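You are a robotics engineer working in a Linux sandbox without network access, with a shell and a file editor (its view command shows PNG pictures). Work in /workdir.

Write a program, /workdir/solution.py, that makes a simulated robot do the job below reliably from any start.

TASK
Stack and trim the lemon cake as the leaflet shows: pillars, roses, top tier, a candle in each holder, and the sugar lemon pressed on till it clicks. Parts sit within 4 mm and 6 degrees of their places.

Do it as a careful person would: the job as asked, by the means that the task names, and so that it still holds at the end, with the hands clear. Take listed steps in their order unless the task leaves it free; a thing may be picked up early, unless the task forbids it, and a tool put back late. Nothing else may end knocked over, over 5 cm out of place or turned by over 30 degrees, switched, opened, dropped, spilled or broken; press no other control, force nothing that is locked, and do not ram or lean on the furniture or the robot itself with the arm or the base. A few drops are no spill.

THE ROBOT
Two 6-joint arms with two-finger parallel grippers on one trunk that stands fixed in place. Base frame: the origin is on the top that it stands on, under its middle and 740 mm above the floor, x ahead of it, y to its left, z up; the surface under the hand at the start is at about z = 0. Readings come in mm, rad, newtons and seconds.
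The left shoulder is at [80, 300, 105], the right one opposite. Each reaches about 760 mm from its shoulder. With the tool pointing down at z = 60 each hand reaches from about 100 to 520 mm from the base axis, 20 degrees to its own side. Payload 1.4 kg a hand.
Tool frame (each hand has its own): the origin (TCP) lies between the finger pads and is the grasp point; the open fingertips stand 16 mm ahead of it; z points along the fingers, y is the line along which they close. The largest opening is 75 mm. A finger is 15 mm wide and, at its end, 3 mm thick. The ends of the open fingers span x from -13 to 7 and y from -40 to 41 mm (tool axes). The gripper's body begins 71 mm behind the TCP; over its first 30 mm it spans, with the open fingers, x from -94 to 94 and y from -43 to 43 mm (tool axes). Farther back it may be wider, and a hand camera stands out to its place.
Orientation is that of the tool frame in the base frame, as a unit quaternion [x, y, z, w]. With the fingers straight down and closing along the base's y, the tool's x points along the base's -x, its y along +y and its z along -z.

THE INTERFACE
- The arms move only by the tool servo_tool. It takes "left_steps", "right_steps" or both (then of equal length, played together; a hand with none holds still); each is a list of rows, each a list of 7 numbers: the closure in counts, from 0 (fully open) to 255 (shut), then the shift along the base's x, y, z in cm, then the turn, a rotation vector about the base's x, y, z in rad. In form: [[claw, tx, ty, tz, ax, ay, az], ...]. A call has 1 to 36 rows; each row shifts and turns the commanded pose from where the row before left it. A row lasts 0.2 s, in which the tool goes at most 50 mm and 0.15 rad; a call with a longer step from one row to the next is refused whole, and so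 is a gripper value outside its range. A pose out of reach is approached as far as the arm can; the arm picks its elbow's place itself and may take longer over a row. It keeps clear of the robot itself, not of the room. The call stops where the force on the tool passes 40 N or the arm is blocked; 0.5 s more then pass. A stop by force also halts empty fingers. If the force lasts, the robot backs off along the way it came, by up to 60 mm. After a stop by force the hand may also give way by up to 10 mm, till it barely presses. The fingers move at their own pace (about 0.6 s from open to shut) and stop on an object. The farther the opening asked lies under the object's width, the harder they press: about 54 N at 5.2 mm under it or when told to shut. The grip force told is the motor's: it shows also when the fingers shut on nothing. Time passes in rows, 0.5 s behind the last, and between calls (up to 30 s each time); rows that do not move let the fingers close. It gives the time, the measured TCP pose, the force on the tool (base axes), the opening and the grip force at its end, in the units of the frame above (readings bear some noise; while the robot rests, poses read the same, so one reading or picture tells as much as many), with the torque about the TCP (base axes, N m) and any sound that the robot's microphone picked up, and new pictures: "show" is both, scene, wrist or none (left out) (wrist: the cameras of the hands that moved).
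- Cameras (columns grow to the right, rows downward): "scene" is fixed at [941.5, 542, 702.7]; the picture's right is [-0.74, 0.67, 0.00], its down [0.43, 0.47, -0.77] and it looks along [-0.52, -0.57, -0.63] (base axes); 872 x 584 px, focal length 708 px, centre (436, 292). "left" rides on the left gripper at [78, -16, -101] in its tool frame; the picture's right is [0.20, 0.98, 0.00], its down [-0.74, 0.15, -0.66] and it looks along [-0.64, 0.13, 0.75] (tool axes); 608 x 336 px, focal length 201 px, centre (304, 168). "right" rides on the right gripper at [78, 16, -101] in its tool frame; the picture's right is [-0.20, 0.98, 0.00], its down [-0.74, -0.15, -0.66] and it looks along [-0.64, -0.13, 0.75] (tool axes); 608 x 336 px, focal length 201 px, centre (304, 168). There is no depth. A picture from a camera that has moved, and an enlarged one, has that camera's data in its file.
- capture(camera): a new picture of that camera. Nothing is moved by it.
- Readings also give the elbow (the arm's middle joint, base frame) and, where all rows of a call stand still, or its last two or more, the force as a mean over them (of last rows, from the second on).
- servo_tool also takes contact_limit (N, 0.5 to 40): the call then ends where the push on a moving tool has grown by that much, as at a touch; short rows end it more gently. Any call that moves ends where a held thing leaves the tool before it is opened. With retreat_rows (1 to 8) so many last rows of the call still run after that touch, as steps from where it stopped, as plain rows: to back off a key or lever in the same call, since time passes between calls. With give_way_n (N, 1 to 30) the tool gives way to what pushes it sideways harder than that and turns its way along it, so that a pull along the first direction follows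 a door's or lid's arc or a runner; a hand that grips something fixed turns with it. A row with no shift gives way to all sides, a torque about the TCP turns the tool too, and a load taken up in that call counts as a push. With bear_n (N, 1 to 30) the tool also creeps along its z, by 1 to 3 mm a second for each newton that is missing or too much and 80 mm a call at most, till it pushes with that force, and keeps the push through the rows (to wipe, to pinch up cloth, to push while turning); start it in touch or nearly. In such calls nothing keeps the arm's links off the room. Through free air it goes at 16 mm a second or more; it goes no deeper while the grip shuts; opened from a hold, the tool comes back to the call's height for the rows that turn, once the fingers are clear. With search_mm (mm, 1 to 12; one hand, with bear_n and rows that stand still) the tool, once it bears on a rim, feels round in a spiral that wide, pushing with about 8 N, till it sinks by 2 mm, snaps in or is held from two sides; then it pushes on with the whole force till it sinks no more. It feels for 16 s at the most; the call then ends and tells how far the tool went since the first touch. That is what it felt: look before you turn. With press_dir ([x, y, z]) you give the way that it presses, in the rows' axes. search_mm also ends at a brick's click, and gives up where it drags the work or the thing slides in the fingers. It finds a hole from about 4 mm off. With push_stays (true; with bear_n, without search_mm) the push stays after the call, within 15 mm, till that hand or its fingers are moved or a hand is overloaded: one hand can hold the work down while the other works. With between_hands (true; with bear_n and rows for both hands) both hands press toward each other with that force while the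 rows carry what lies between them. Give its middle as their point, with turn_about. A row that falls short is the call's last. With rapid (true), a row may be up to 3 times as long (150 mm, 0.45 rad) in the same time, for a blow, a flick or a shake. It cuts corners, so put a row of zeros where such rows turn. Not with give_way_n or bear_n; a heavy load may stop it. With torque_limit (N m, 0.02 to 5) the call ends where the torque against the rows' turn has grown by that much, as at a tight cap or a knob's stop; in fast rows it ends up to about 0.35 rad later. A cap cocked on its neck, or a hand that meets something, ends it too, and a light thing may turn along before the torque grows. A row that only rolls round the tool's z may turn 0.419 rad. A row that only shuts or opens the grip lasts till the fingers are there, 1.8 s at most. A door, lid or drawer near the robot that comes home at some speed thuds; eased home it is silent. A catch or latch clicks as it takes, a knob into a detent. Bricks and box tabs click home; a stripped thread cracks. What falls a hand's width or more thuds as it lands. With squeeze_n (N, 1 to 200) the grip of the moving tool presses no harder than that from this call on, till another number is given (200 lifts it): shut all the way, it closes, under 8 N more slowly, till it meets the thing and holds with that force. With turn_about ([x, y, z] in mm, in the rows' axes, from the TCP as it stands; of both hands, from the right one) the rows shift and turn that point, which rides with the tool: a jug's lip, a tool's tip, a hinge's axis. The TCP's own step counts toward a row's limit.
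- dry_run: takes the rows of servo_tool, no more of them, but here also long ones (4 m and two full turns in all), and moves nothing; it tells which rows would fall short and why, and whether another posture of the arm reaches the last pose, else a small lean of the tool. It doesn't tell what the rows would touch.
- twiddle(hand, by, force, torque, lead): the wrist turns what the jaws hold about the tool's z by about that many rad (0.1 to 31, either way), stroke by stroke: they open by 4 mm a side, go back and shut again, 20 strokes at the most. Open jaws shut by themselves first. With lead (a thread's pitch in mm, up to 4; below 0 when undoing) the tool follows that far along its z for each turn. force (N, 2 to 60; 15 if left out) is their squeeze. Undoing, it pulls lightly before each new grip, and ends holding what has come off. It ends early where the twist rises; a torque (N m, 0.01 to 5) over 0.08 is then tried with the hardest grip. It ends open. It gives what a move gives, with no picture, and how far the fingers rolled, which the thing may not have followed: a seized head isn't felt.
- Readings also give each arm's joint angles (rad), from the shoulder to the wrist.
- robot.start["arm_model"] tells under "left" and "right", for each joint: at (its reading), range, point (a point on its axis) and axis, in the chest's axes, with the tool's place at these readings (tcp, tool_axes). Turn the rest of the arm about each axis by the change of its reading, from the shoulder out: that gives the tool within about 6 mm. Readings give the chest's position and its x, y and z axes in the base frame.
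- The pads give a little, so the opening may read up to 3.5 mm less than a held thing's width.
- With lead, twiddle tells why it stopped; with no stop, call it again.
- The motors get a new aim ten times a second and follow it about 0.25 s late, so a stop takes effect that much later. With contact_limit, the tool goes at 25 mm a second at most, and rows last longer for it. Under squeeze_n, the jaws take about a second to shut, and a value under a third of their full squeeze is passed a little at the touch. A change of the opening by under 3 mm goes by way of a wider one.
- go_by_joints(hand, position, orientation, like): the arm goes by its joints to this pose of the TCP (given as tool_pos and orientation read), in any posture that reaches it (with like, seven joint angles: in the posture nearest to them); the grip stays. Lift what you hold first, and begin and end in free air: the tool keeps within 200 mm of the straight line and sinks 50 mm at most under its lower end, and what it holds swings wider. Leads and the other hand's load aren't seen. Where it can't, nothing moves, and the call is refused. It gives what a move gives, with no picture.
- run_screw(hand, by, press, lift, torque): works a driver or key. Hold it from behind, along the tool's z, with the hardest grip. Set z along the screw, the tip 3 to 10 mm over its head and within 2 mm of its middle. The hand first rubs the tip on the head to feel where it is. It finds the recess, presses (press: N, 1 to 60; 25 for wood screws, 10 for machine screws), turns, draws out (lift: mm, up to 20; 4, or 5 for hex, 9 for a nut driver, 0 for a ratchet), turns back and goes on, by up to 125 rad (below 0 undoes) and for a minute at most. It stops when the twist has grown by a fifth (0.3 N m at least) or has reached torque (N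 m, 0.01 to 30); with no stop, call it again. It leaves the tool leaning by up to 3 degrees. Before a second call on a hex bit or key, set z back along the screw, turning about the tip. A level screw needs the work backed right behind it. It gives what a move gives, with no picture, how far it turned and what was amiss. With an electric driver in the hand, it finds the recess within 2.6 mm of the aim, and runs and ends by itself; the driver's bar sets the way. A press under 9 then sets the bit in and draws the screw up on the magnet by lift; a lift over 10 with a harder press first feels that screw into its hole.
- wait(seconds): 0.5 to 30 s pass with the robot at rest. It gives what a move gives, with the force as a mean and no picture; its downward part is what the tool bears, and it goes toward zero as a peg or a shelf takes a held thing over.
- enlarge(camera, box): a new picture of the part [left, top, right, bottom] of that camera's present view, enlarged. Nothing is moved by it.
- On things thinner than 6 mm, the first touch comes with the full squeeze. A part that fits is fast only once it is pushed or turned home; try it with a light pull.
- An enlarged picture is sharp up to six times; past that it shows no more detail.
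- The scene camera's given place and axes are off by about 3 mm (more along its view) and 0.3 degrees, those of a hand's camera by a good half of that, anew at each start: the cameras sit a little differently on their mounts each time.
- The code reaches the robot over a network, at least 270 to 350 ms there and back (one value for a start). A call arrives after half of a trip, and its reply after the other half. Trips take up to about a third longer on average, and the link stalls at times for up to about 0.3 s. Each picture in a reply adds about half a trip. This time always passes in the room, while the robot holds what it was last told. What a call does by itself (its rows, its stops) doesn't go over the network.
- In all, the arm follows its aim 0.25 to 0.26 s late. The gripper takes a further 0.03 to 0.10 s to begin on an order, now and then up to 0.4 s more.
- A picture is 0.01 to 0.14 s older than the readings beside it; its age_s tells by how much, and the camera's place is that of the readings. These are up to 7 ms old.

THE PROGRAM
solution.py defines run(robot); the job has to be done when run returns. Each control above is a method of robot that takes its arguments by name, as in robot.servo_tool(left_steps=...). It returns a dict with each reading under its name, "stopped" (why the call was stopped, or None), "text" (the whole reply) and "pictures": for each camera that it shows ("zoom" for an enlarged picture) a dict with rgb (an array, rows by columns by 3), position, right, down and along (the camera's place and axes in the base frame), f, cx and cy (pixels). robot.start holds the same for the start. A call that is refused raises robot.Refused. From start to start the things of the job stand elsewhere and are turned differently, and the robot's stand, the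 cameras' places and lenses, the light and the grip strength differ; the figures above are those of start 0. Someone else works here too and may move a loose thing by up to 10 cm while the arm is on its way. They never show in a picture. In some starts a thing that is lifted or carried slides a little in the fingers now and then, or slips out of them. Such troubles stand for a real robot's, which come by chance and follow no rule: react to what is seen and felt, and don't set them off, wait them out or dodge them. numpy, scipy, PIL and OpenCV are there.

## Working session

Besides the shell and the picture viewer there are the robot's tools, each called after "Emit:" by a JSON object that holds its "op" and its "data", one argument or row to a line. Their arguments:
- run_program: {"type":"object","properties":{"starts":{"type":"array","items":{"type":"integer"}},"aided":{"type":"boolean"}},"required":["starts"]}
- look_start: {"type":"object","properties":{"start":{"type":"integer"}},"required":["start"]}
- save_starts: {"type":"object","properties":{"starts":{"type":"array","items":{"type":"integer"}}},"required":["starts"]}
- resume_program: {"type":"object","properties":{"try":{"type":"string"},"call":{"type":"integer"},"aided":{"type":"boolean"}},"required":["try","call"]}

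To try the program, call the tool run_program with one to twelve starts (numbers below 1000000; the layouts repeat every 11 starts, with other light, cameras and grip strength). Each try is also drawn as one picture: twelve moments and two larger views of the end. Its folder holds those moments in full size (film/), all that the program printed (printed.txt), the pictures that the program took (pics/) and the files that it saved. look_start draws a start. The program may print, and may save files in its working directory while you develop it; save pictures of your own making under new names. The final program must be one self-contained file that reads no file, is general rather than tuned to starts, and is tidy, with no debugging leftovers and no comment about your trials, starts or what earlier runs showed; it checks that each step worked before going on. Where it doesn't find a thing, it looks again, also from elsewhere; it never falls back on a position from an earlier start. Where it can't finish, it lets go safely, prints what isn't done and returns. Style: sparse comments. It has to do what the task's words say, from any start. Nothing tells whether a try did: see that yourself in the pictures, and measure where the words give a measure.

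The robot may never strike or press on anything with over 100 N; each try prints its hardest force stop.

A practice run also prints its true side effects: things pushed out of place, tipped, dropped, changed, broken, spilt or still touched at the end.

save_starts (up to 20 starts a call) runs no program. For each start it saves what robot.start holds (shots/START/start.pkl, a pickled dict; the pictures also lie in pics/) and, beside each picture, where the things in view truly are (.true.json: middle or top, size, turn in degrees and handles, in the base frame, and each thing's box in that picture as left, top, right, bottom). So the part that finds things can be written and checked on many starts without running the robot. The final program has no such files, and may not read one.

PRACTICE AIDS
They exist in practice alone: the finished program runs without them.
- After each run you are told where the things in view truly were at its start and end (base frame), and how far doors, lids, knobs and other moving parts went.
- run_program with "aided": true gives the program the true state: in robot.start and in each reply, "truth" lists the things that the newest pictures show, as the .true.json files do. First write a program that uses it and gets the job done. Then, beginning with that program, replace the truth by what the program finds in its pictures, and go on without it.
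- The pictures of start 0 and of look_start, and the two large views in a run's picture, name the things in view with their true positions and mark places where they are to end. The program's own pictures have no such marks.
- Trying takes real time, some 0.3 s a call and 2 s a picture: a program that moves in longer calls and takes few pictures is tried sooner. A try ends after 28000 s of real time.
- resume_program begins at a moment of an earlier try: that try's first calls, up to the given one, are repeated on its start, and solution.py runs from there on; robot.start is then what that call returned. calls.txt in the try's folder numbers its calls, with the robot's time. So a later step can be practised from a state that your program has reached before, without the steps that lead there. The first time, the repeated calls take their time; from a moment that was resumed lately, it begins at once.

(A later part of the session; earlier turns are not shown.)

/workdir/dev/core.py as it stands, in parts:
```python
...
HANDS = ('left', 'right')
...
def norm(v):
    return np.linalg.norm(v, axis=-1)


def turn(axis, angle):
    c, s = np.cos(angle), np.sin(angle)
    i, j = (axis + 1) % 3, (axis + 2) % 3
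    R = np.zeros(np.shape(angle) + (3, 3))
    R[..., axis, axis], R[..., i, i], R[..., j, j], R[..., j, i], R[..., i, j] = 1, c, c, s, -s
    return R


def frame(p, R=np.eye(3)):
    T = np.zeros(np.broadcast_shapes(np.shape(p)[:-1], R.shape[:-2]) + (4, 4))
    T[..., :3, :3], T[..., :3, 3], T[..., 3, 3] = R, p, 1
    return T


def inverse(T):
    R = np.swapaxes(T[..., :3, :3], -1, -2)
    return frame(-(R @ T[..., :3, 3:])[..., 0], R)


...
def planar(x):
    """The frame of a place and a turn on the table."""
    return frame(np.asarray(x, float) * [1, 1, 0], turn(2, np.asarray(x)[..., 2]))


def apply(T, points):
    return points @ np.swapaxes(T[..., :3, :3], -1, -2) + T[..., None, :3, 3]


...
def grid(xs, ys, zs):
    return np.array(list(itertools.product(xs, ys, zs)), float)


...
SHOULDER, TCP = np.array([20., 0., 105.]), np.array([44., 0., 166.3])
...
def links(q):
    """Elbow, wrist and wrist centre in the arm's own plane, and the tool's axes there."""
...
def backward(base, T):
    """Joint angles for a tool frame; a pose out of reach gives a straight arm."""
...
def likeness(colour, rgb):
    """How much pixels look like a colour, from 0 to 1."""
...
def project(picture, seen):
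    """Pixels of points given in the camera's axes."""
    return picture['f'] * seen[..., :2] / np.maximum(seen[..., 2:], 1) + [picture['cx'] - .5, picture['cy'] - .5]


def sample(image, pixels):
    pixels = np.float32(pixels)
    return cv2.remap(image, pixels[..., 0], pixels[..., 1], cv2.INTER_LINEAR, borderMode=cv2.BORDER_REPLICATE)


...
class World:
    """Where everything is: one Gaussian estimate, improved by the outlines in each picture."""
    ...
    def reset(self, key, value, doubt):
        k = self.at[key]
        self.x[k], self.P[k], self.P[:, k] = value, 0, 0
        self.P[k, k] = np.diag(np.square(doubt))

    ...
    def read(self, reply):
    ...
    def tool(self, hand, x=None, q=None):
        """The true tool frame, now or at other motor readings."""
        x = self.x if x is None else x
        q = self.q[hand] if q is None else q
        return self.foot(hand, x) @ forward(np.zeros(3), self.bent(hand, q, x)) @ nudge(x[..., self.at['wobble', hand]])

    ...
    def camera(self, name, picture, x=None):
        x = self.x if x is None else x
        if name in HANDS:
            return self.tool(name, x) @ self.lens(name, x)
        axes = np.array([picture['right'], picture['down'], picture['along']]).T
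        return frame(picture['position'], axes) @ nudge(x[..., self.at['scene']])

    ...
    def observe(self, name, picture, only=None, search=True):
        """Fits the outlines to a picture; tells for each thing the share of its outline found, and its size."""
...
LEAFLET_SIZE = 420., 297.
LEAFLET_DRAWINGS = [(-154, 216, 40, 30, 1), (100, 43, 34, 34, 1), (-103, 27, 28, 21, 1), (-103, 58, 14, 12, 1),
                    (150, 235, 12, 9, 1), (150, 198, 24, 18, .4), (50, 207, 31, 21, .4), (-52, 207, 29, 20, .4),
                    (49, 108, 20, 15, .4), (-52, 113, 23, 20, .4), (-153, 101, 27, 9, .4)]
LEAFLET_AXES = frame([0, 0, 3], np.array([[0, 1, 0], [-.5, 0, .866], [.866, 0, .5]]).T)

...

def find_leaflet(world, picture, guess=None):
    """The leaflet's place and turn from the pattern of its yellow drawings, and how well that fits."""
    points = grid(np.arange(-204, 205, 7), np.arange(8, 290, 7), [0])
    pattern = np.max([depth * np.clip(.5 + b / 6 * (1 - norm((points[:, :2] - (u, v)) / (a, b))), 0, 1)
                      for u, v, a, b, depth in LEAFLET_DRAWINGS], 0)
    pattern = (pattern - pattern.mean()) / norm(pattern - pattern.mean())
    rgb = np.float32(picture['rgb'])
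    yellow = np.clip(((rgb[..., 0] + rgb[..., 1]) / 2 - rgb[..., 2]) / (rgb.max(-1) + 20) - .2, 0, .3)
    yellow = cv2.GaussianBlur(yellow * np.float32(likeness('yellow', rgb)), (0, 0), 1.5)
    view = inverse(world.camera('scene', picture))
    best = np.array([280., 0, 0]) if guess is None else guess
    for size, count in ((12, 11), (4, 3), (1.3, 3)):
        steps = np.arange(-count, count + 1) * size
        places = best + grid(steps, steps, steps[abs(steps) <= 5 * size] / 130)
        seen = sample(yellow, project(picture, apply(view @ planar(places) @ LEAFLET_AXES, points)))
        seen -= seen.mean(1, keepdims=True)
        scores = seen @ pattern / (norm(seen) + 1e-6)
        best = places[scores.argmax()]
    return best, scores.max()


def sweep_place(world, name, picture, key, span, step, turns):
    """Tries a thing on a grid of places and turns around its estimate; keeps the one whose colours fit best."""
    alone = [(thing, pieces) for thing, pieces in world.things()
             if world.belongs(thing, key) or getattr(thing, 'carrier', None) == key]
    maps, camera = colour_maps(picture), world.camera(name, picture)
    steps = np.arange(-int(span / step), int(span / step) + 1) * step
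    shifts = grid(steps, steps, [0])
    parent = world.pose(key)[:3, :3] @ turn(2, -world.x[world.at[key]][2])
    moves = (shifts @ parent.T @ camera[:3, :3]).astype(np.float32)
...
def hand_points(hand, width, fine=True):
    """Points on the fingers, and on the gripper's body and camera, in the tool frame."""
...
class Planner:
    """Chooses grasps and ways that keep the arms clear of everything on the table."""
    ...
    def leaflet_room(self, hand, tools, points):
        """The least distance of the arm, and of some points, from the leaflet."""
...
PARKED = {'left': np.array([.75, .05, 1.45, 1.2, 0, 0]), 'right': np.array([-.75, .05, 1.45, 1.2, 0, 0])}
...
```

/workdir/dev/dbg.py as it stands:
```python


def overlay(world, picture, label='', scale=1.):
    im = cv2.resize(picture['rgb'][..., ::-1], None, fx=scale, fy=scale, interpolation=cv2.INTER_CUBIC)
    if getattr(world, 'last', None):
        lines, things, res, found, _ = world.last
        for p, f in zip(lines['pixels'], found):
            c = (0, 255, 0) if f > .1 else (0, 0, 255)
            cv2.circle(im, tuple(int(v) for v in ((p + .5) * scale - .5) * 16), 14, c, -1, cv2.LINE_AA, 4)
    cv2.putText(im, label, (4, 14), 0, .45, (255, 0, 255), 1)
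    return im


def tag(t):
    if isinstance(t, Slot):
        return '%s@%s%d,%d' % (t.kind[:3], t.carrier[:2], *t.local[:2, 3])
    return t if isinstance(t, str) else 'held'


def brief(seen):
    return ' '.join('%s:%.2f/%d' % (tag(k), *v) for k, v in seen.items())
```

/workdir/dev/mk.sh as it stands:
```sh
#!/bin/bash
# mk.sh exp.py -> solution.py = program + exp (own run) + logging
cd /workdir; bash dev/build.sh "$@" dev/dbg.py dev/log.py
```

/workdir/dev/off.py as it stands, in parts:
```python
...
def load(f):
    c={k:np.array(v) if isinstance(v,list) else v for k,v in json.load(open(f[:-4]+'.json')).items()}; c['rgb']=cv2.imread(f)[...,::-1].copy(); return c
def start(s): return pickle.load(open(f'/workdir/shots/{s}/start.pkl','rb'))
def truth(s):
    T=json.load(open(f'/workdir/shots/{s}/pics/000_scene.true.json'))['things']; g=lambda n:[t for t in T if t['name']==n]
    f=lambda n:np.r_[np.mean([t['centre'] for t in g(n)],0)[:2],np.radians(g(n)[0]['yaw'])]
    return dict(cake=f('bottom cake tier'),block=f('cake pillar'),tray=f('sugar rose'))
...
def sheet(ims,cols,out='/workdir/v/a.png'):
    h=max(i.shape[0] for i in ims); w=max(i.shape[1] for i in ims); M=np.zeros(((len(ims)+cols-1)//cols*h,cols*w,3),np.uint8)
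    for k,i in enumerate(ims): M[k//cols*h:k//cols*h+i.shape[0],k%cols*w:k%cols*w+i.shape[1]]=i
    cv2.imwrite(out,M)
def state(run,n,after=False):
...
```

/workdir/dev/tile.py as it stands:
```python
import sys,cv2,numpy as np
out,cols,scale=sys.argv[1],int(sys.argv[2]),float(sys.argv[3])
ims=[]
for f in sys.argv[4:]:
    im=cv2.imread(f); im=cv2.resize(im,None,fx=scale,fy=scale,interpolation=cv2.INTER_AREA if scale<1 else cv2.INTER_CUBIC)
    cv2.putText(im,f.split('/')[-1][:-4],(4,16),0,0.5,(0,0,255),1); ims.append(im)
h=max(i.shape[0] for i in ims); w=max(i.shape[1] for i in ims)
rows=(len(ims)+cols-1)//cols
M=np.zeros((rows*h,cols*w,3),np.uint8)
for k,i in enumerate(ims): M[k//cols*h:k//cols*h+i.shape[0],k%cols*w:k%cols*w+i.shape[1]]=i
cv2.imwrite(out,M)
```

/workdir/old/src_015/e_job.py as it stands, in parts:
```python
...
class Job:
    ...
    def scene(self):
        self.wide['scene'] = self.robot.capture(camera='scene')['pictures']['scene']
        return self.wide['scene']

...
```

```bash
cd /workdir && grep -E "ROUTE|leaflet|REPLY|TROUBLE|place|grasp" runs/016_start25/log.txt | awk '$1<=125' | cut -c1-120; ls runs/016_start25/pics | grep scene.png | tr '\n' ' '; cd dev; cat > t.py <<'EOF'
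from off import *
L=open('/workdir/runs/016_start25/log.txt').read().split('\n')
for l in L:
    w=l.split()
    if len(w)>4 and w[2]=='obs' and w[4]=='left' and 25<int(w[0])<125:
        W,name,pic,a=state('016_start25',int(w[3]),True); P=Planner(W); T=W.tool('left')
        print(w[0],'leaflet room %.1f'%P.leaflet_room('left',T,apply(T,hand_points('left',30)[1])),W.leaflet,W.q['left'],T[:3,3])
EOF
python t.py
```

```text
   3     7 leaflet [245.3  -26.7    0.04] 0.89
  10    25 leaflet [245.3  -26.7    0.04] 0.88
  13    31 leaflet [250.6  -26.7    0.05] 0.72
  17    43 leaflet [250.6  -34.7    0.05] 0.89
  20    50 leaflet [248.1  -36.     0.05] 0.89
  21    50 ROUTE pillar left 6.91 70.00 pil@bl27,30 pil@ca28,-28
  24    68 leaflet [245.3  -38.7    0.05] 0.88
  30    78 at grasp [-0.14 -0.01  0.67]
  32    79 grasped 19.30 [-0.58  0.42  3.49] 0.00
  35    86 place 0.03
  37    89 leaflet [241.4  -45.3    0.08] 0.67
  49   107 ROUTE pillar left 6.96 70.00 pil@bl27,-30 pil@ca-28,-28
  51   114 leaflet [241.4  -45.3    0.07] 0.89
  59   126 at grasp [-0.24 -0.01 -2.67]
  61   128 grasped 18.40 [-3.62  0.31  2.03] -0.00
  64   134 place 0.05
  66   137 leaflet [241.4  -45.3    0.08] 0.80
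  79   157 ROUTE pillar right 9.17 60.00 pil@bl-27,30 pil@ca-28,28
  82   170 leaflet [238.7  -48.     0.09] 0.89
  84   170 TROUBLE something was moved
  84   170 ROUTE pillar left 6.23 70.00 pil@bl-27,30 pil@ca28,28
  87   188 leaflet [241.3  -46.7    0.08] 0.89
  89   194   REPLY None the left upper arm leant on something, up to 4 N
  92   198   REPLY None the left upper arm leant on something, up to 5 N
  93   199   REPLY None the left upper arm leant on something, up to 4 N
  95   201 at grasp [ 0.5  -0.76  0.9 ]
  97   203 grasped 19.20 [-0.06 -0.7   2.58] 0.01
 101   211 place 0.00
 103   216 leaflet [232.   -56.     0.12] 0.68
 118   237 ROUTE pillar right 4.51 60.00 pil@bl-27,-30 pil@ca-28,28
 121   247 leaflet [228.1  -58.6    0.12] 0.90
000_scene.png 004_scene.png 014_scene.png 018_scene.png 023_scene.png 027_scene.png 033_scene.png 049_scene.png 067_scene.png 085_scene.png 104_scene.png 105_scene.png 110_scene.png 128_scene.png 148_scene.png 160_scene.png 188_scene.png 202_scene.png 27 leaflet room 12.6 [245.3  -38.7    0.05] [-0.89  0.76  1.22 -0.   -0.73  0.27] [ 373.27 -255.3   117.91]
32 leaflet room 9.8 [245.3  -38.7    0.05] [-0.9   0.8   1.31 -0.14 -0.73  0.27] [ 371.55 -256.87   79.63]
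38 leaflet room 70.8 [245.3  -38.7    0.05] [-0.54  0.3   1.76 -0.16 -0.31  0.08] [508.54 -25.55 171.39]
38 leaflet room 70.8 [245.3  -38.7    0.05] [-0.54  0.3   1.76 -0.16 -0.31  0.08] [508.54 -25.55 171.39]
40 leaflet room 70.5 [245.3  -38.7    0.05] [-0.53  0.32  1.84 -0.28 -0.32  0.06] [506.52 -25.29 149.52]
40 leaflet room 70.5 [245.3  -38.7    0.05] [-0.53  0.32  1.84 -0.28 -0.32  0.06] [506.52 -25.28 149.52]
42 leaflet room 70.4 [245.3  -38.7    0.05] [-0.53  0.33  1.87 -0.32 -0.32  0.06] [508.38 -23.21 142.28]
42 leaflet room 70.4 [245.3  -38.7    0.05] [-0.53  0.33  1.87 -0.32 -0.32  0.06] [508.37 -23.2  142.28]
46 leaflet room 69.1 [245.3  -38.7    0.05] [-0.53  0.38  1.94 -0.45 -0.31  0.06] [508.74 -22.55 109.14]
46 leaflet room 69.1 [245.3  -38.7    0.05] [-0.53  0.38  1.94 -0.45 -0.31  0.06] [508.73 -22.55 109.14]
52 leaflet room 27.8 [241.4  -45.3    0.07] [-0.86  0.75  1.15  0.02 -0.52  0.15] [ 424.17 -245.29  146.4 ]
54 leaflet room 20.2 [241.4  -45.3    0.07] [-0.87  0.86  1.06 -0.01 -0.52  0.15] [ 432.83 -262.97  121.03]
61 leaflet room 16.4 [241.4  -45.3    0.07] [-0.88  0.9   1.15 -0.14 -0.5   0.15] [ 430.41 -265.96   76.27]
67 leaflet room 56.7 [241.4  -45.3    0.08] [-0.81  0.37  1.66 -0.09  0.35 -0.18] [483.65 -78.72 167.85]
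67 leaflet room 56.6 [241.4  -45.3    0.08] [-0.81  0.37  1.66 -0.09  0.35 -0.18] [483.69 -78.75 167.84]
69 leaflet room 57.1 [241.4  -45.3    0.08] [-0.8   0.38  1.74 -0.19  0.34 -0.19] [482.34 -75.96 149.36]
69 leaflet room 57.1 [241.4  -45.3    0.08] [-0.8   0.38  1.74 -0.19  0.34 -0.19] [482.34 -75.96 149.36]
73 leaflet room 55.8 [241.4  -45.3    0.08] [-0.8   0.4   1.74 -0.2   0.35 -0.21] [484.07 -76.06 139.12]
73 leaflet room 55.8 [241.4  -45.3    0.08] [-0.8   0.4   1.74 -0.2   0.35 -0.21] [484.05 -76.06 139.12]
76 leaflet room 53.1 [241.4  -45.3    0.08] [-0.8   0.44  1.81 -0.32  0.35 -0.21] [483.6  -75.62 105.5 ]
76 leaflet room 53.1 [241.4  -45.3    0.08] [-0.8   0.44  1.81 -0.32  0.35 -0.21] [483.62 -75.62 105.56]
88 leaflet room 22.2 [241.3  -46.7    0.08] [-0.94  0.72  1.22  0.01 -0.61  0.2 ] [ 364.   -266.72  139.67]
90 leaflet room 6.4 [241.3  -46.7    0.08] [-0.98  0.9   0.98  0.05 -0.59  0.19] [ 365.63 -306.33  119.47]
97 leaflet room 2.0 [241.3  -46.7    0.08] [-0.98  0.95  1.05 -0.07 -0.58  0.19] [ 364.42 -312.56   79.82]
104 leaflet room 95.1 [241.3  -46.7    0.08] [-0.64  0.08  2.04 -0.22  0.03 -0.05] [456.35  -1.28 168.15]
104 leaflet room 95.1 [241.3  -46.7    0.08] [-0.64  0.08  2.04 -0.22  0.03 -0.05] [456.36  -1.28 168.15]
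106 leaflet room 93.1 [241.3  -46.7    0.08] [-0.64  0.11  2.09 -0.31  0.04 -0.05] [458.63   2.3  149.43]
106 leaflet room 93.1 [241.3  -46.7    0.08] [-0.64  0.11  2.09 -0.31  0.04 -0.05] [458.64   2.3  149.43]
110 leaflet room 91.5 [241.3  -46.7    0.08] [-0.64  0.12  2.11 -0.34  0.04 -0.06] [458.42   1.5  140.75]
110 leaflet room 91.5 [241.3  -46.7    0.08] [-0.64  0.12  2.11 -0.34  0.04 -0.06] [458.42   1.5  140.75]
115 leaflet room 85.5 [241.3  -46.7    0.08] [-0.65  0.18  2.19 -0.49  0.05 -0.06] [458.92   1.24 108.88]
115 leaflet room 85.5 [241.3  -46.7    0.08] [-0.65  0.18  2.19 -0.49  0.05 -0.06] [459.01   1.17 108.91]
```

```bash
cd /workdir && python dev/tile.py v/a.png 2 0.9 runs/016_start25/pics/{014,018,033,110}_scene.png; for d in runs/016_start*; do echo $d $(grep leaflet $d/log.txt | awk '$NF>.82' | sed 's/.*\[//;s/\].*//' | sed -n '1p;$p' | tr '\n' '>'); done
```

```text
runs/016_start22 252. -32. -0.05>264. -26.7 -0.05>
runs/016_start23 302.7 -25.3 -0.16>290.7 -30.6 -0.16>
runs/016_start24 250.7 20. 0. >252. 20. 0.>
runs/016_start25 245.3 -26.7 0.04>227.9 -58.7 0.11>
runs/016_start26 272. 2.7 0.05>274.7 4. 0.05>
runs/016_start27 296. -4. 0.07>284. -6.7 0.07>
runs/016_start28 265.3 -53.4 -0.1>284. -36. -0.11>
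runs/016_start29 293.3 9.3 0.03>293.3 5.3 0.02>
runs/016_start30 296. -9.3 0.09>293.3 -6.7 0.1>
runs/016_start31 276. 2.7 0.05>276. 4. 0.05>
runs/016_start32 258.7 -13.3 -0.03>261.3 -16. -0.04>
```

View /workdir/v/a.png

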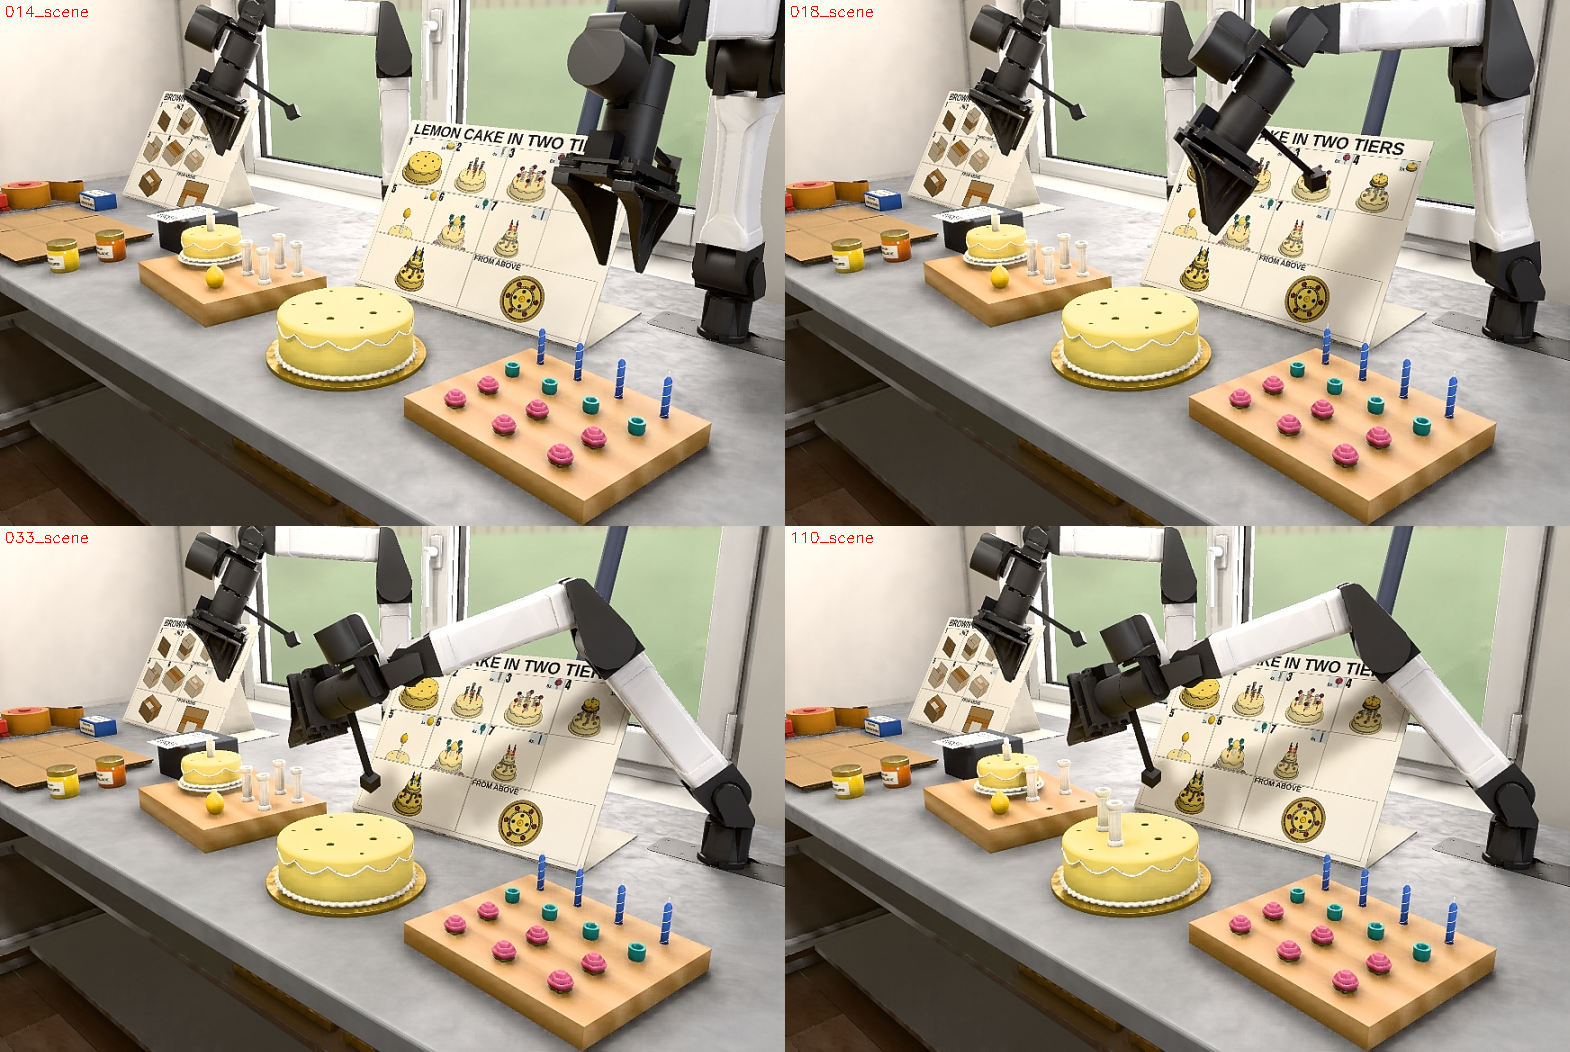

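```bash
cd /workdir/dev && cat > drift.py <<'EOF'
from off import *
import os
for run in sys.argv[1:]:
    s=int(run.split('start')[1]); T=truth(s%11); N=len(glob.glob(f'/workdir/runs/{run}/s*.pkl')); print(run,end=' ')
    for n in (5,9,13,N//2,N-3):
        w,name,pic,a=state(run,n,True)
        if n==5: print('cam',pic['position'])
        e=lambda k:(w.x[w.at[k]]-T[k])*[1,1,100]
        print('  %3d'%n,'cake',e('cake'),'block',e('block'),'tray',e('tray'),'scene',w.x[w.at['scene']]*[1,1,1,1e3,1e3,1e3])
EOF
python drift.py 016_start25 016_start22 016_start27 016_start23 | sed 's/  */ /g'
```

```text
016_start25 cam [1068.6 608.5 398.6]
 5 cake [-4.35 2.38 -0.07] block [-5.41 1.35 -0.56] tray [-1.77 3.09 -0.29] scene [ 0. -0.05 -0.07 0.37 0.23 -1.02]
 9 cake [ 1.26 -3.06 0.94] block [ 2.86 -4.2 0.38] tray [ 0.62 -2.91 0.52] scene [-0.08 -0.01 1.39 0.45 -8.37 -4.52]
 13 cake [-1.14 -2. 0.3 ] block [-0.59 -3.11 0. ] tray [ 0.48 -1.39 -0.16] scene [-0.1 0.84 1.13 1.58 -5.47 -1.21]
 47 cake [-1.41 -1.89 0.29] block [-0.94 -3.11 0.03] tray [ 0.4 -1.14 -0.21] scene [ 0.3 1.13 0.97 1.94 -5.57 -0.9 ]
 92 cake [-2.46 -1.93 0.36] block [-1.68 -2.8 0.09] tray [-0.85 -1.27 -0.19] scene [ 0.88 0.77 1.65 1.79 -5.53 -1.46]
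016_start22 cam [1242.2 710.4 843.9]
 5 cake [-5.36 3.32 -0.8 ] block [-7.45 3.03 -0.49] tray [-2.47 3.64 -0.56] scene [ 0.02 -0.15 -0.04 -3.95 -0.18 0.3 ]
 9 cake [-1.1 -1.67 -0.16] block [-1.5 -1.95 0.12] tray [ 0.38 -1.27 -0.12] scene [ 0.1 -1.06 0.18 -4.53 -5.31 -2.14]
 13 cake [-0.44 -0.19 -0.49] block [-1.29 -0.49 -0.08] tray [ 1.84 0.35 -0.4 ] scene [ 0.09 -0.3 -1.81 -4.57 -4.73 0.06]
 43 cake [-2.7 -0.21 -0.67] block [-3.84 -0.29 -0.17] tray [-0.16 0.04 -0.58] scene [-0.58 0.37 0.25 -3.37 -3.06 0.15]
 84 cake [-2.46 0.14 -0.61] block [-3.4 0.22 -0.11] tray [-0.22 0.14 -0.52] scene [-0.28 1.17 0.74 -2.97 -3.25 -0.66]
016_start27 cam [973.7 534.5 756.1]
 5 cake [ 3.87 -2.31 1.06] block [ 4.8 -2.68 0.29] tray [ 1.88 -2.64 0.73] scene [ 0. -1.13 -6.34 2.59 1.07 -1.08]
 9 cake [ 2.93 -2.81 1.19] block [ 4.26 -3.13 0.39] tray [ 0.64 -2.99 0.83] scene [ 1.8 -2.27 -5.74 2.16 -0.29 -1.3 ]
 13 cake [ 0.24 -1.57 0.62] block [ 0.45 -2.08 0.11] tray [-0.05 -1.48 0.37] scene [ 2.58 -2. -5.82 2.71 1.56 2.72]
 43 cake [-0.35 -1.94 0.55] block [-0.14 -2.41 0.09] tray [-0.34 -1.7 0.31] scene [ 3.15 -2.53 -5.61 2.56 1.18 3.54]
 83 cake [-1.12 -2.35 0.61] block [-1.23 -2.74 -0.06] tray [-0.72 -2.64 0.23] scene [ 2.8 -1.98 -3.71 3.65 1.69 4.03]
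016_start23 cam [1107.5 784.4 1115.3]
 5 cake [ 0.31 0.95 -0.41] block [-0.03 0.65 -0.76] tray [ 0.06 0.94 -0.73] scene [-0.03 -0.96 -6.13 3.04 3.48 -3.32]
 9 cake [ 0.13 0.87 -0.39] block [-0.33 0.5 -0.8 ] tray [ 0.05 0.73 -0.76] scene [ 0.03 -0.19 -5.49 3.66 3.49 -3.13]
 13 cake [ 0.33 -0.12 -0.57] block [-0.33 -0.64 -0.77] tray [ 0.9 0.03 -0.92] scene [ 1.29 -0.55 -5.79 3.68 2.1 -0.93]
 50 cake [ 0.01 -0.81 -0.64] block [-0.66 -1.32 -0.83] tray [ 0.63 -0.58 -0.93] scene [ 1.61 -0.93 -5.57 3.79 1.74 -0.54]
 97 cake [-0.24 -0.72 -0.68] block [-0.99 -1.4 -0.83] tray [ 0.14 -0.46 -0.89] scene [ 1.17 -0.34 -5.86 4.29 2.22 -1.08]
```

```bash
cd /workdir/dev && cat > t.py <<'EOF'
from off import *
d='/workdir/runs/016_start25/pics/'
w,name,pic,a=state('016_start25',47,True); ims=[]
for n in ('004','023','027','067','104','128'):
    p=load(d+n+'_scene.png'); place,fit=find_leaflet(w,p); print(n,place,fit)
    im=cv2.resize(p['rgb'][110:400,380:760,::-1],None,fx=1.4,fy=1.4,interpolation=cv2.INTER_CUBIC)
    for x in range(0,540,60): cv2.line(im,(x,0),(x,420),(255,0,0),1)
    for y in range(0,420,60): cv2.line(im,(0,y),(540,y),(255,0,0),1)
    ims.append(im)
sheet(ims,3)
EOF
python t.py
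```

```text
004 [248.1  -33.3    0.04] 0.892802892885008
023 [248.1  -33.3    0.04] 0.8920827271474983
027 [248.1  -33.3    0.04] 0.8927991643976262
067 [242.7  -44.     0.07] 0.8930908694574139
104 [237.3  -48.     0.09] 0.892547597259901
128 [232.   -56.     0.12] 0.679919120875302
```

View /workdir/v/a.png

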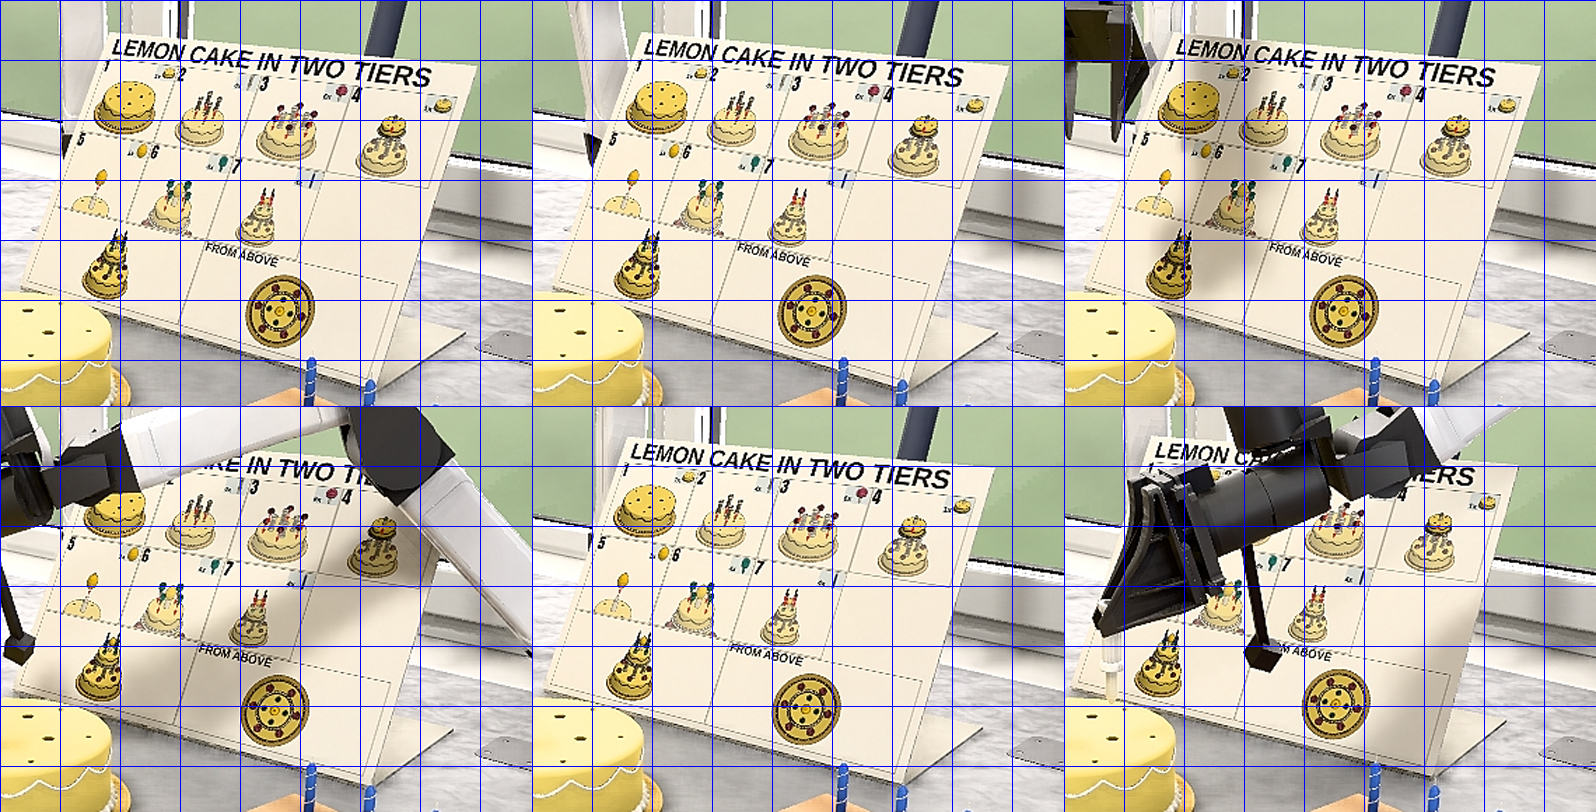

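```bash
cd /workdir/dev && cat > t.py <<'EOF'
from off import *
def closest(W,hand,T,leaf):
    q=backward(W.base[hand],T); elbow,wrist,centre,_=links(q); t=np.linspace(0,1,51)[:,None]; o=''
    for nm,a,b in (('up',SHOULDER,elbow),('fore',elbow,wrist)):
        B=frame(W.base[hand],turn(2,q[0])); F=planar(leaf)@LEAFLET_AXES
        loc=apply(inverse(F)@B,a+t*(b-a)); half=np.array([*LEAFLET_SIZE,0])/2
        c=np.clip(loc,half*[-1,0,0],half*[1,2,0]); d=norm(loc-c); k=d.argmin()
        v=(inverse(B)@F)[:3,:3]@(c[k]-loc[k]); u=(b-a)/norm(b-a)
        o+=' %s t%.2f d%.0f (under %.0f side %.0f) at %s'%(nm,t[k,0],d[k],v@np.cross([0,1,0],u),v[1],c[k,:2].round())
    return o
L=open('/workdir/runs/016_start25/log.txt').read().split('\n')
for l in L:
    w=l.split()
    if len(w)>4 and w[2]=='obs' and w[4]=='left' and int(w[0]) in (25,27,32,52,54,61,88,90,97):
        W,name,pic,a=state('016_start25',int(w[3]),True); c=int(w[0])
        leaf=np.array([242.7,-44,.07] if c<40 else [237.3,-48,.09] if c<70 else [228.1,-58.6,.12])
        print(c,closest(W,'left',W.tool('left'),leaf))
for run in ('016_start23','016_start32','016_start22','016_start24','016_start31','015_start12','015_start5','015_start4'):
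    best=[]
    for n in range(10,len(glob.glob(f'/workdir/runs/{run}/s*.pkl'))-1):
        W,name,pic,a=state(run,n,True)
        if name in HANDS:
            T=W.tool(name); best.append((Planner(W).leaflet_room(name,T,apply(T,hand_points(name,30)[1])),n,name,closest(W,name,T,W.leaflet)))
    print(run,'%.0f %d %s %s'%min(best))
EOF
python t.py; grep -h leaflet ../runs/016_start23/log.txt ../runs/016_start32/log.txt | awk '$NF>.85' | cut -c1-50 | paste - - - 
```

```text
25  up t0.60 d56 (under 26 side -50) at [210. 236.] fore t0.00 d109 (under 61 side -78) at [198. 286.]
27  up t0.58 d48 (under 23 side -43) at [210. 224.] fore t0.00 d107 (under 61 side -77) at [182. 270.]
32  up t0.58 d45 (under 21 side -40) at [210. 220.] fore t0.00 d106 (under 65 side -76) at [177. 262.]
52  up t0.58 d62 (under 28 side -56) at [210. 219.] fore t0.00 d119 (under 64 side -85) at [192. 265.]
54  up t0.56 d54 (under 24 side -49) at [210. 204.] fore t0.00 d117 (under 64 side -84) at [175. 241.]
61  up t0.56 d51 (under 22 side -45) at [210. 199.] fore t0.00 d114 (under 68 side -83) at [168. 233.]
88  up t0.58 d75 (under 38 side -65) at [210. 218.] fore t0.00 d121 (under 66 side -93) at [199. 270.]
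90  up t0.58 d57 (under 27 side -50) at [210. 197.] fore t0.00 d110 (under 57 side -85) at [166. 234.]
97  up t0.58 d52 (under 25 side -46) at [210. 191.] fore t0.00 d106 (under 59 side -83) at [159. 224.]
016_start23 9 17 left  up t0.78 d47 (under 35 side 32) at [194. 297.] fore t0.26 d52 (under 50 side -15) at [124. 297.]
016_start32 6 17 left  up t0.68 d38 (under 37 side -8) at [210. 297.] fore t0.34 d68 (under 57 side -38) at [162. 297.]
016_start22 7 26 right  up t0.50 d33 (under 10 side 32) at [-210.  245.] fore t0.00 d117 (under 88 side 44) at [-210.  297.]
016_start24 7 48 right  up t0.60 d35 (under 16 side 31) at [-210.  261.] fore t0.00 d96 (under 66 side 52) at [-199.  297.]
016_start31 12 41 right  up t0.68 d44 (under 32 side 31) at [-210.  297.] fore t0.12 d92 (under 86 side 31) at [-210.  297.]
015_start12 6 60 right  up t0.50 d32 (under 10 side 30) at [-210.  221.] fore t0.00 d124 (under 40 side 65) at [-184.  269.]
015_start5 6 200 left  up t0.62 d34 (under 13 side -32) at [210. 256.] fore t0.00 d96 (under 31 side -56) at [197. 297.]
015_start4 9 109 left  up t0.54 d36 (under 11 side -34) at [210. 235.] fore t0.00 d117 (under 17 side -59) at [197. 283.]
   3     8 leaflet [302.7  -25.3   -0.16] 0.90	  10    27 leaflet [290.7  -29.3   -0.15] 0.90	  17    43 leaflet [290.7  -29.3   -0.15] 0.90
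  20    50 leaflet [293.3  -30.7   -0.15] 0.90	  53   123 leaflet [290.7  -30.6   -0.16] 0.90	  64   145 leaflet [290.7  -30.6   -0.16] 0.90
  87   180 leaflet [290.7  -31.9   -0.16] 0.90	  98   200 leaflet [292.   -30.6   -0.16] 0.86	 150   288 leaflet [290.6  -32.    -0.16] 0.90
 161   311 leaflet [290.7  -30.6   -0.16] 0.86	 182   345 leaflet [290.7  -30.6   -0.16] 0.89	   3     7 leaflet [258.7  -13.3   -0.03] 0.93
  10    26 leaflet [264.   -17.3   -0.03] 0.91	  17    43 leaflet [264.   -16.    -0.03] 0.93	  20    49 leaflet [264.   -14.7   -0.03] 0.93
  58   126 leaflet [261.3  -14.7   -0.04] 0.93	  69   146 leaflet [261.3  -14.7   -0.04] 0.93	  86   176 leaflet [260.   -14.7   -0.05] 0.86
 115   228 leaflet [261.3  -14.7   -0.04] 0.93	 126   248 leaflet [261.3  -16.    -0.04] 0.88	
```

```bash
cd /workdir/dev && cat > t.py <<'EOF'
from off import *
import os
res={}
for d in sorted(glob.glob('/workdir/runs/01[456]*')):
    run=os.path.basename(d); N=len(glob.glob(d+'/s*.pkl')); s=int(run.split('start')[1])
    if N<30: continue
    w,name,pic,a=state(run,min(N-2,40),True); p=load(sorted(glob.glob(d+'/pics/*scene.png'))[1]); place,fit=find_leaflet(w,p)
    T=truth(s%11); e=np.mean([w.x[w.at[k]]-T[k] for k in T],0)
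    res.setdefault(s%11,[]).append('%s %s fit %.2f err %s cam %s f %.0f'%(run,place*[1,1,100],fit,e[:2],p['position'].round(),p['f']))
for k in sorted(res): print(k,*res[k],sep='\n   ')
EOF
python t.py | sed 's/  */ /g'
```

```text
0
 016_start22 [264. -29.3 -5.08] fit 0.91 err [-2.06 -0.16] cam [1242. 710. 844.] f 802
1
 015_start12 [293.3 -32. -16.38] fit 0.92 err [ 1.89 -2.38] cam [1109. 648. 1209.] f 802
 016_start23 [290.7 -31.9 -16.38] fit 0.90 err [-0.04 -0.86] cam [1108. 784. 1115.] f 802
2
 014_start2 [252. 22.7 0. ] fit 0.90 err [ 2.4 -0.41] cam [ 820. -434. 859.] f 650
 016_start24 [253.3 20. 0. ] fit 0.92 err [ 2.4 -1.66] cam [ 784. -267. 995.] f 641
3
 014_start3 [258.7 -21.3 4.08] fit 0.88 err [ 0.25 -2.86] cam [ 906. -662. 1233.] f 802
 016_start25 [248.1 -33.3 4.08] fit 0.89 err [-0.6 -2.08] cam [1069. 608. 399.] f 802
4
 015_start4 [272. 1.3 5.15] fit 0.91 err [-0.51 -0.36] cam [ 890. -498. 876.] f 667
5
 014_start5 [281.3 -9.4 7.15] fit 0.92 err [-2.3 -3.89] cam [974. 556. 733.] f 732
 015_start5 [282.6 -10.7 6.15] fit 0.92 err [-2.05 -4.23] cam [974. 556. 733.] f 732
 016_start27 [285.3 -6.7 7.15] fit 0.92 err [-0.21 -2.01] cam [974. 534. 756.] f 738
7
 016_start29 [293.3 5.3 2.08] fit 0.93 err [ 0.83 -2.76] cam [1033. 505. 632.] f 738
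8
 016_start30 [294.6 -6.7 9.23] fit 0.89 err [ 0.47 -2.77] cam [818. 485. 824.] f 626
9
 016_start31 [277.3 4. 5.15] fit 0.93 err [ 0.32 -1.95] cam [ 765. -618. 883.] f 598
10
 016_start32 [261.3 -14.7 -4.08] fit 0.93 err [ 1.75 -1.96] cam [1170. 967. 1348.] f 802
```

```bash
cd /workdir/dev && python - <<'EOF'
p='/workdir/src/c_survey.py'; s=open(p).read()
a=s.index("def find_leaflet("); b=s.index("def sweep_place")
s=s[:a]+'''def find_leaflet(world, picture, guess=None):
    """The leaflet's place and turn from the pattern of its yellow drawings, and how well that fits."""
    rgb = np.float32(picture['rgb'])
    yellow = np.clip(((rgb[..., 0] + rgb[..., 1]) / 2 - rgb[..., 2]) / (rgb.max(-1) + 20) - .2, 0, .3)
    yellow = cv2.GaussianBlur(yellow * np.float32(likeness('yellow', rgb)), (0, 0), 1.5)
    view = inverse(world.camera('scene', picture))
    best, stages = guess, [(4, 3, 12), (1.3, 3, 7)]
    if guess is None:
        best, stages = np.array([280., 0, 0]), [(12, 11, 14)] + stages
    for size, count, spacing in stages:
        points = grid(np.arange(-204, 205, spacing), np.arange(8, 290, spacing), [0])
        pattern = np.max([depth * np.clip(.5 + b / 6 * (1 - norm((points[:, :2] - (u, v)) / (a, b))), 0, 1)
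                          for u, v, a, b, depth in LEAFLET_DRAWINGS], 0)
        pattern = (pattern - pattern.mean()) / norm(pattern - pattern.mean())
        steps = np.arange(-count, count + 1) * size
        places, scores = best + grid(steps, steps, steps[abs(steps) <= 5 * size] / 130), []
        for some in np.array_split(places, len(places) // 200):
            seen = sample(yellow, project(picture, apply(view @ planar(some) @ LEAFLET_AXES, points + PRINT_OFFSET)))
            seen -= seen.mean(1, keepdims=True)
            scores.extend(seen @ pattern / (norm(seen) + 1e-6))
        best = places[np.argmax(scores)]
    return best, max(scores)


'''+s[b:]
s=s.replace("LEAFLET_AXES = frame(","PRINT_OFFSET = np.array([0., 0., 0.])\nLEAFLET_AXES = frame(")
open(p,'w').write(s)
EOF
bash mk.sh; cat > leaf2.py <<'EOF'
from off import *
import core,os
D=[]
for s in range(20):
    S=start(s); w=World(S); T=truth(s); p=S['pictures']['scene']
    for k in T: w.reset(k,T[k],[.3,.3,.004])
    w.observe('scene',p); D.append((s,w,p))
for d in sorted(glob.glob('/workdir/runs/016*')):
    s=int(d.split('start')[1]); p=load(sorted(glob.glob(d+'/pics/*scene.png'))[1]); w=World(start(0)); w.q=dict(PARKED); T=truth(s%11)
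    for k in T: w.reset(k,T[k],[.3,.3,.004])
    w.observe('scene',p); D.append((s,w,p))
for dv in (0,2,4,6):
    core.PRINT_OFFSET[1]=dv; t=time.time(); R={}
    for s,w,p in D:
        pl,f=find_leaflet(w,p)
        if f>.8: R.setdefault(s%11,[]).append(pl[:2])
    e=np.vstack([np.array(v)-np.mean(v,0) for v in R.values() if len(v)>1]); print(dv,len(e),np.sqrt((e**2).mean(0)),abs(e).max(0),(time.time()-t)/len(D),np.array(R[3]).ravel())
EOF
/usr/bin/time -f %MkB python leaf2.py 2>&1 || python leaf2.py
```

```text
bash: line 180: /usr/bin/time: No such file or directory
0 20 [1.75 2.25] [3.35 4.9 ] 0.38029919901201803 [254.6 -26.7 247.9 -32.1]
2 20 [1.07 1.49] [2.27 3.57] 0.32728725094949046 [257.4 -25.3 254.7 -26.7]
4 20 [0.72 0.83] [1.35 2.17] 0.2997673326923001 [261.3 -24.  262.7 -22.7]
6 20 [1.02 0.7 ] [2.  1.8] 0.3316391052738313 [265.3 -21.4 269.3 -20. ]
```

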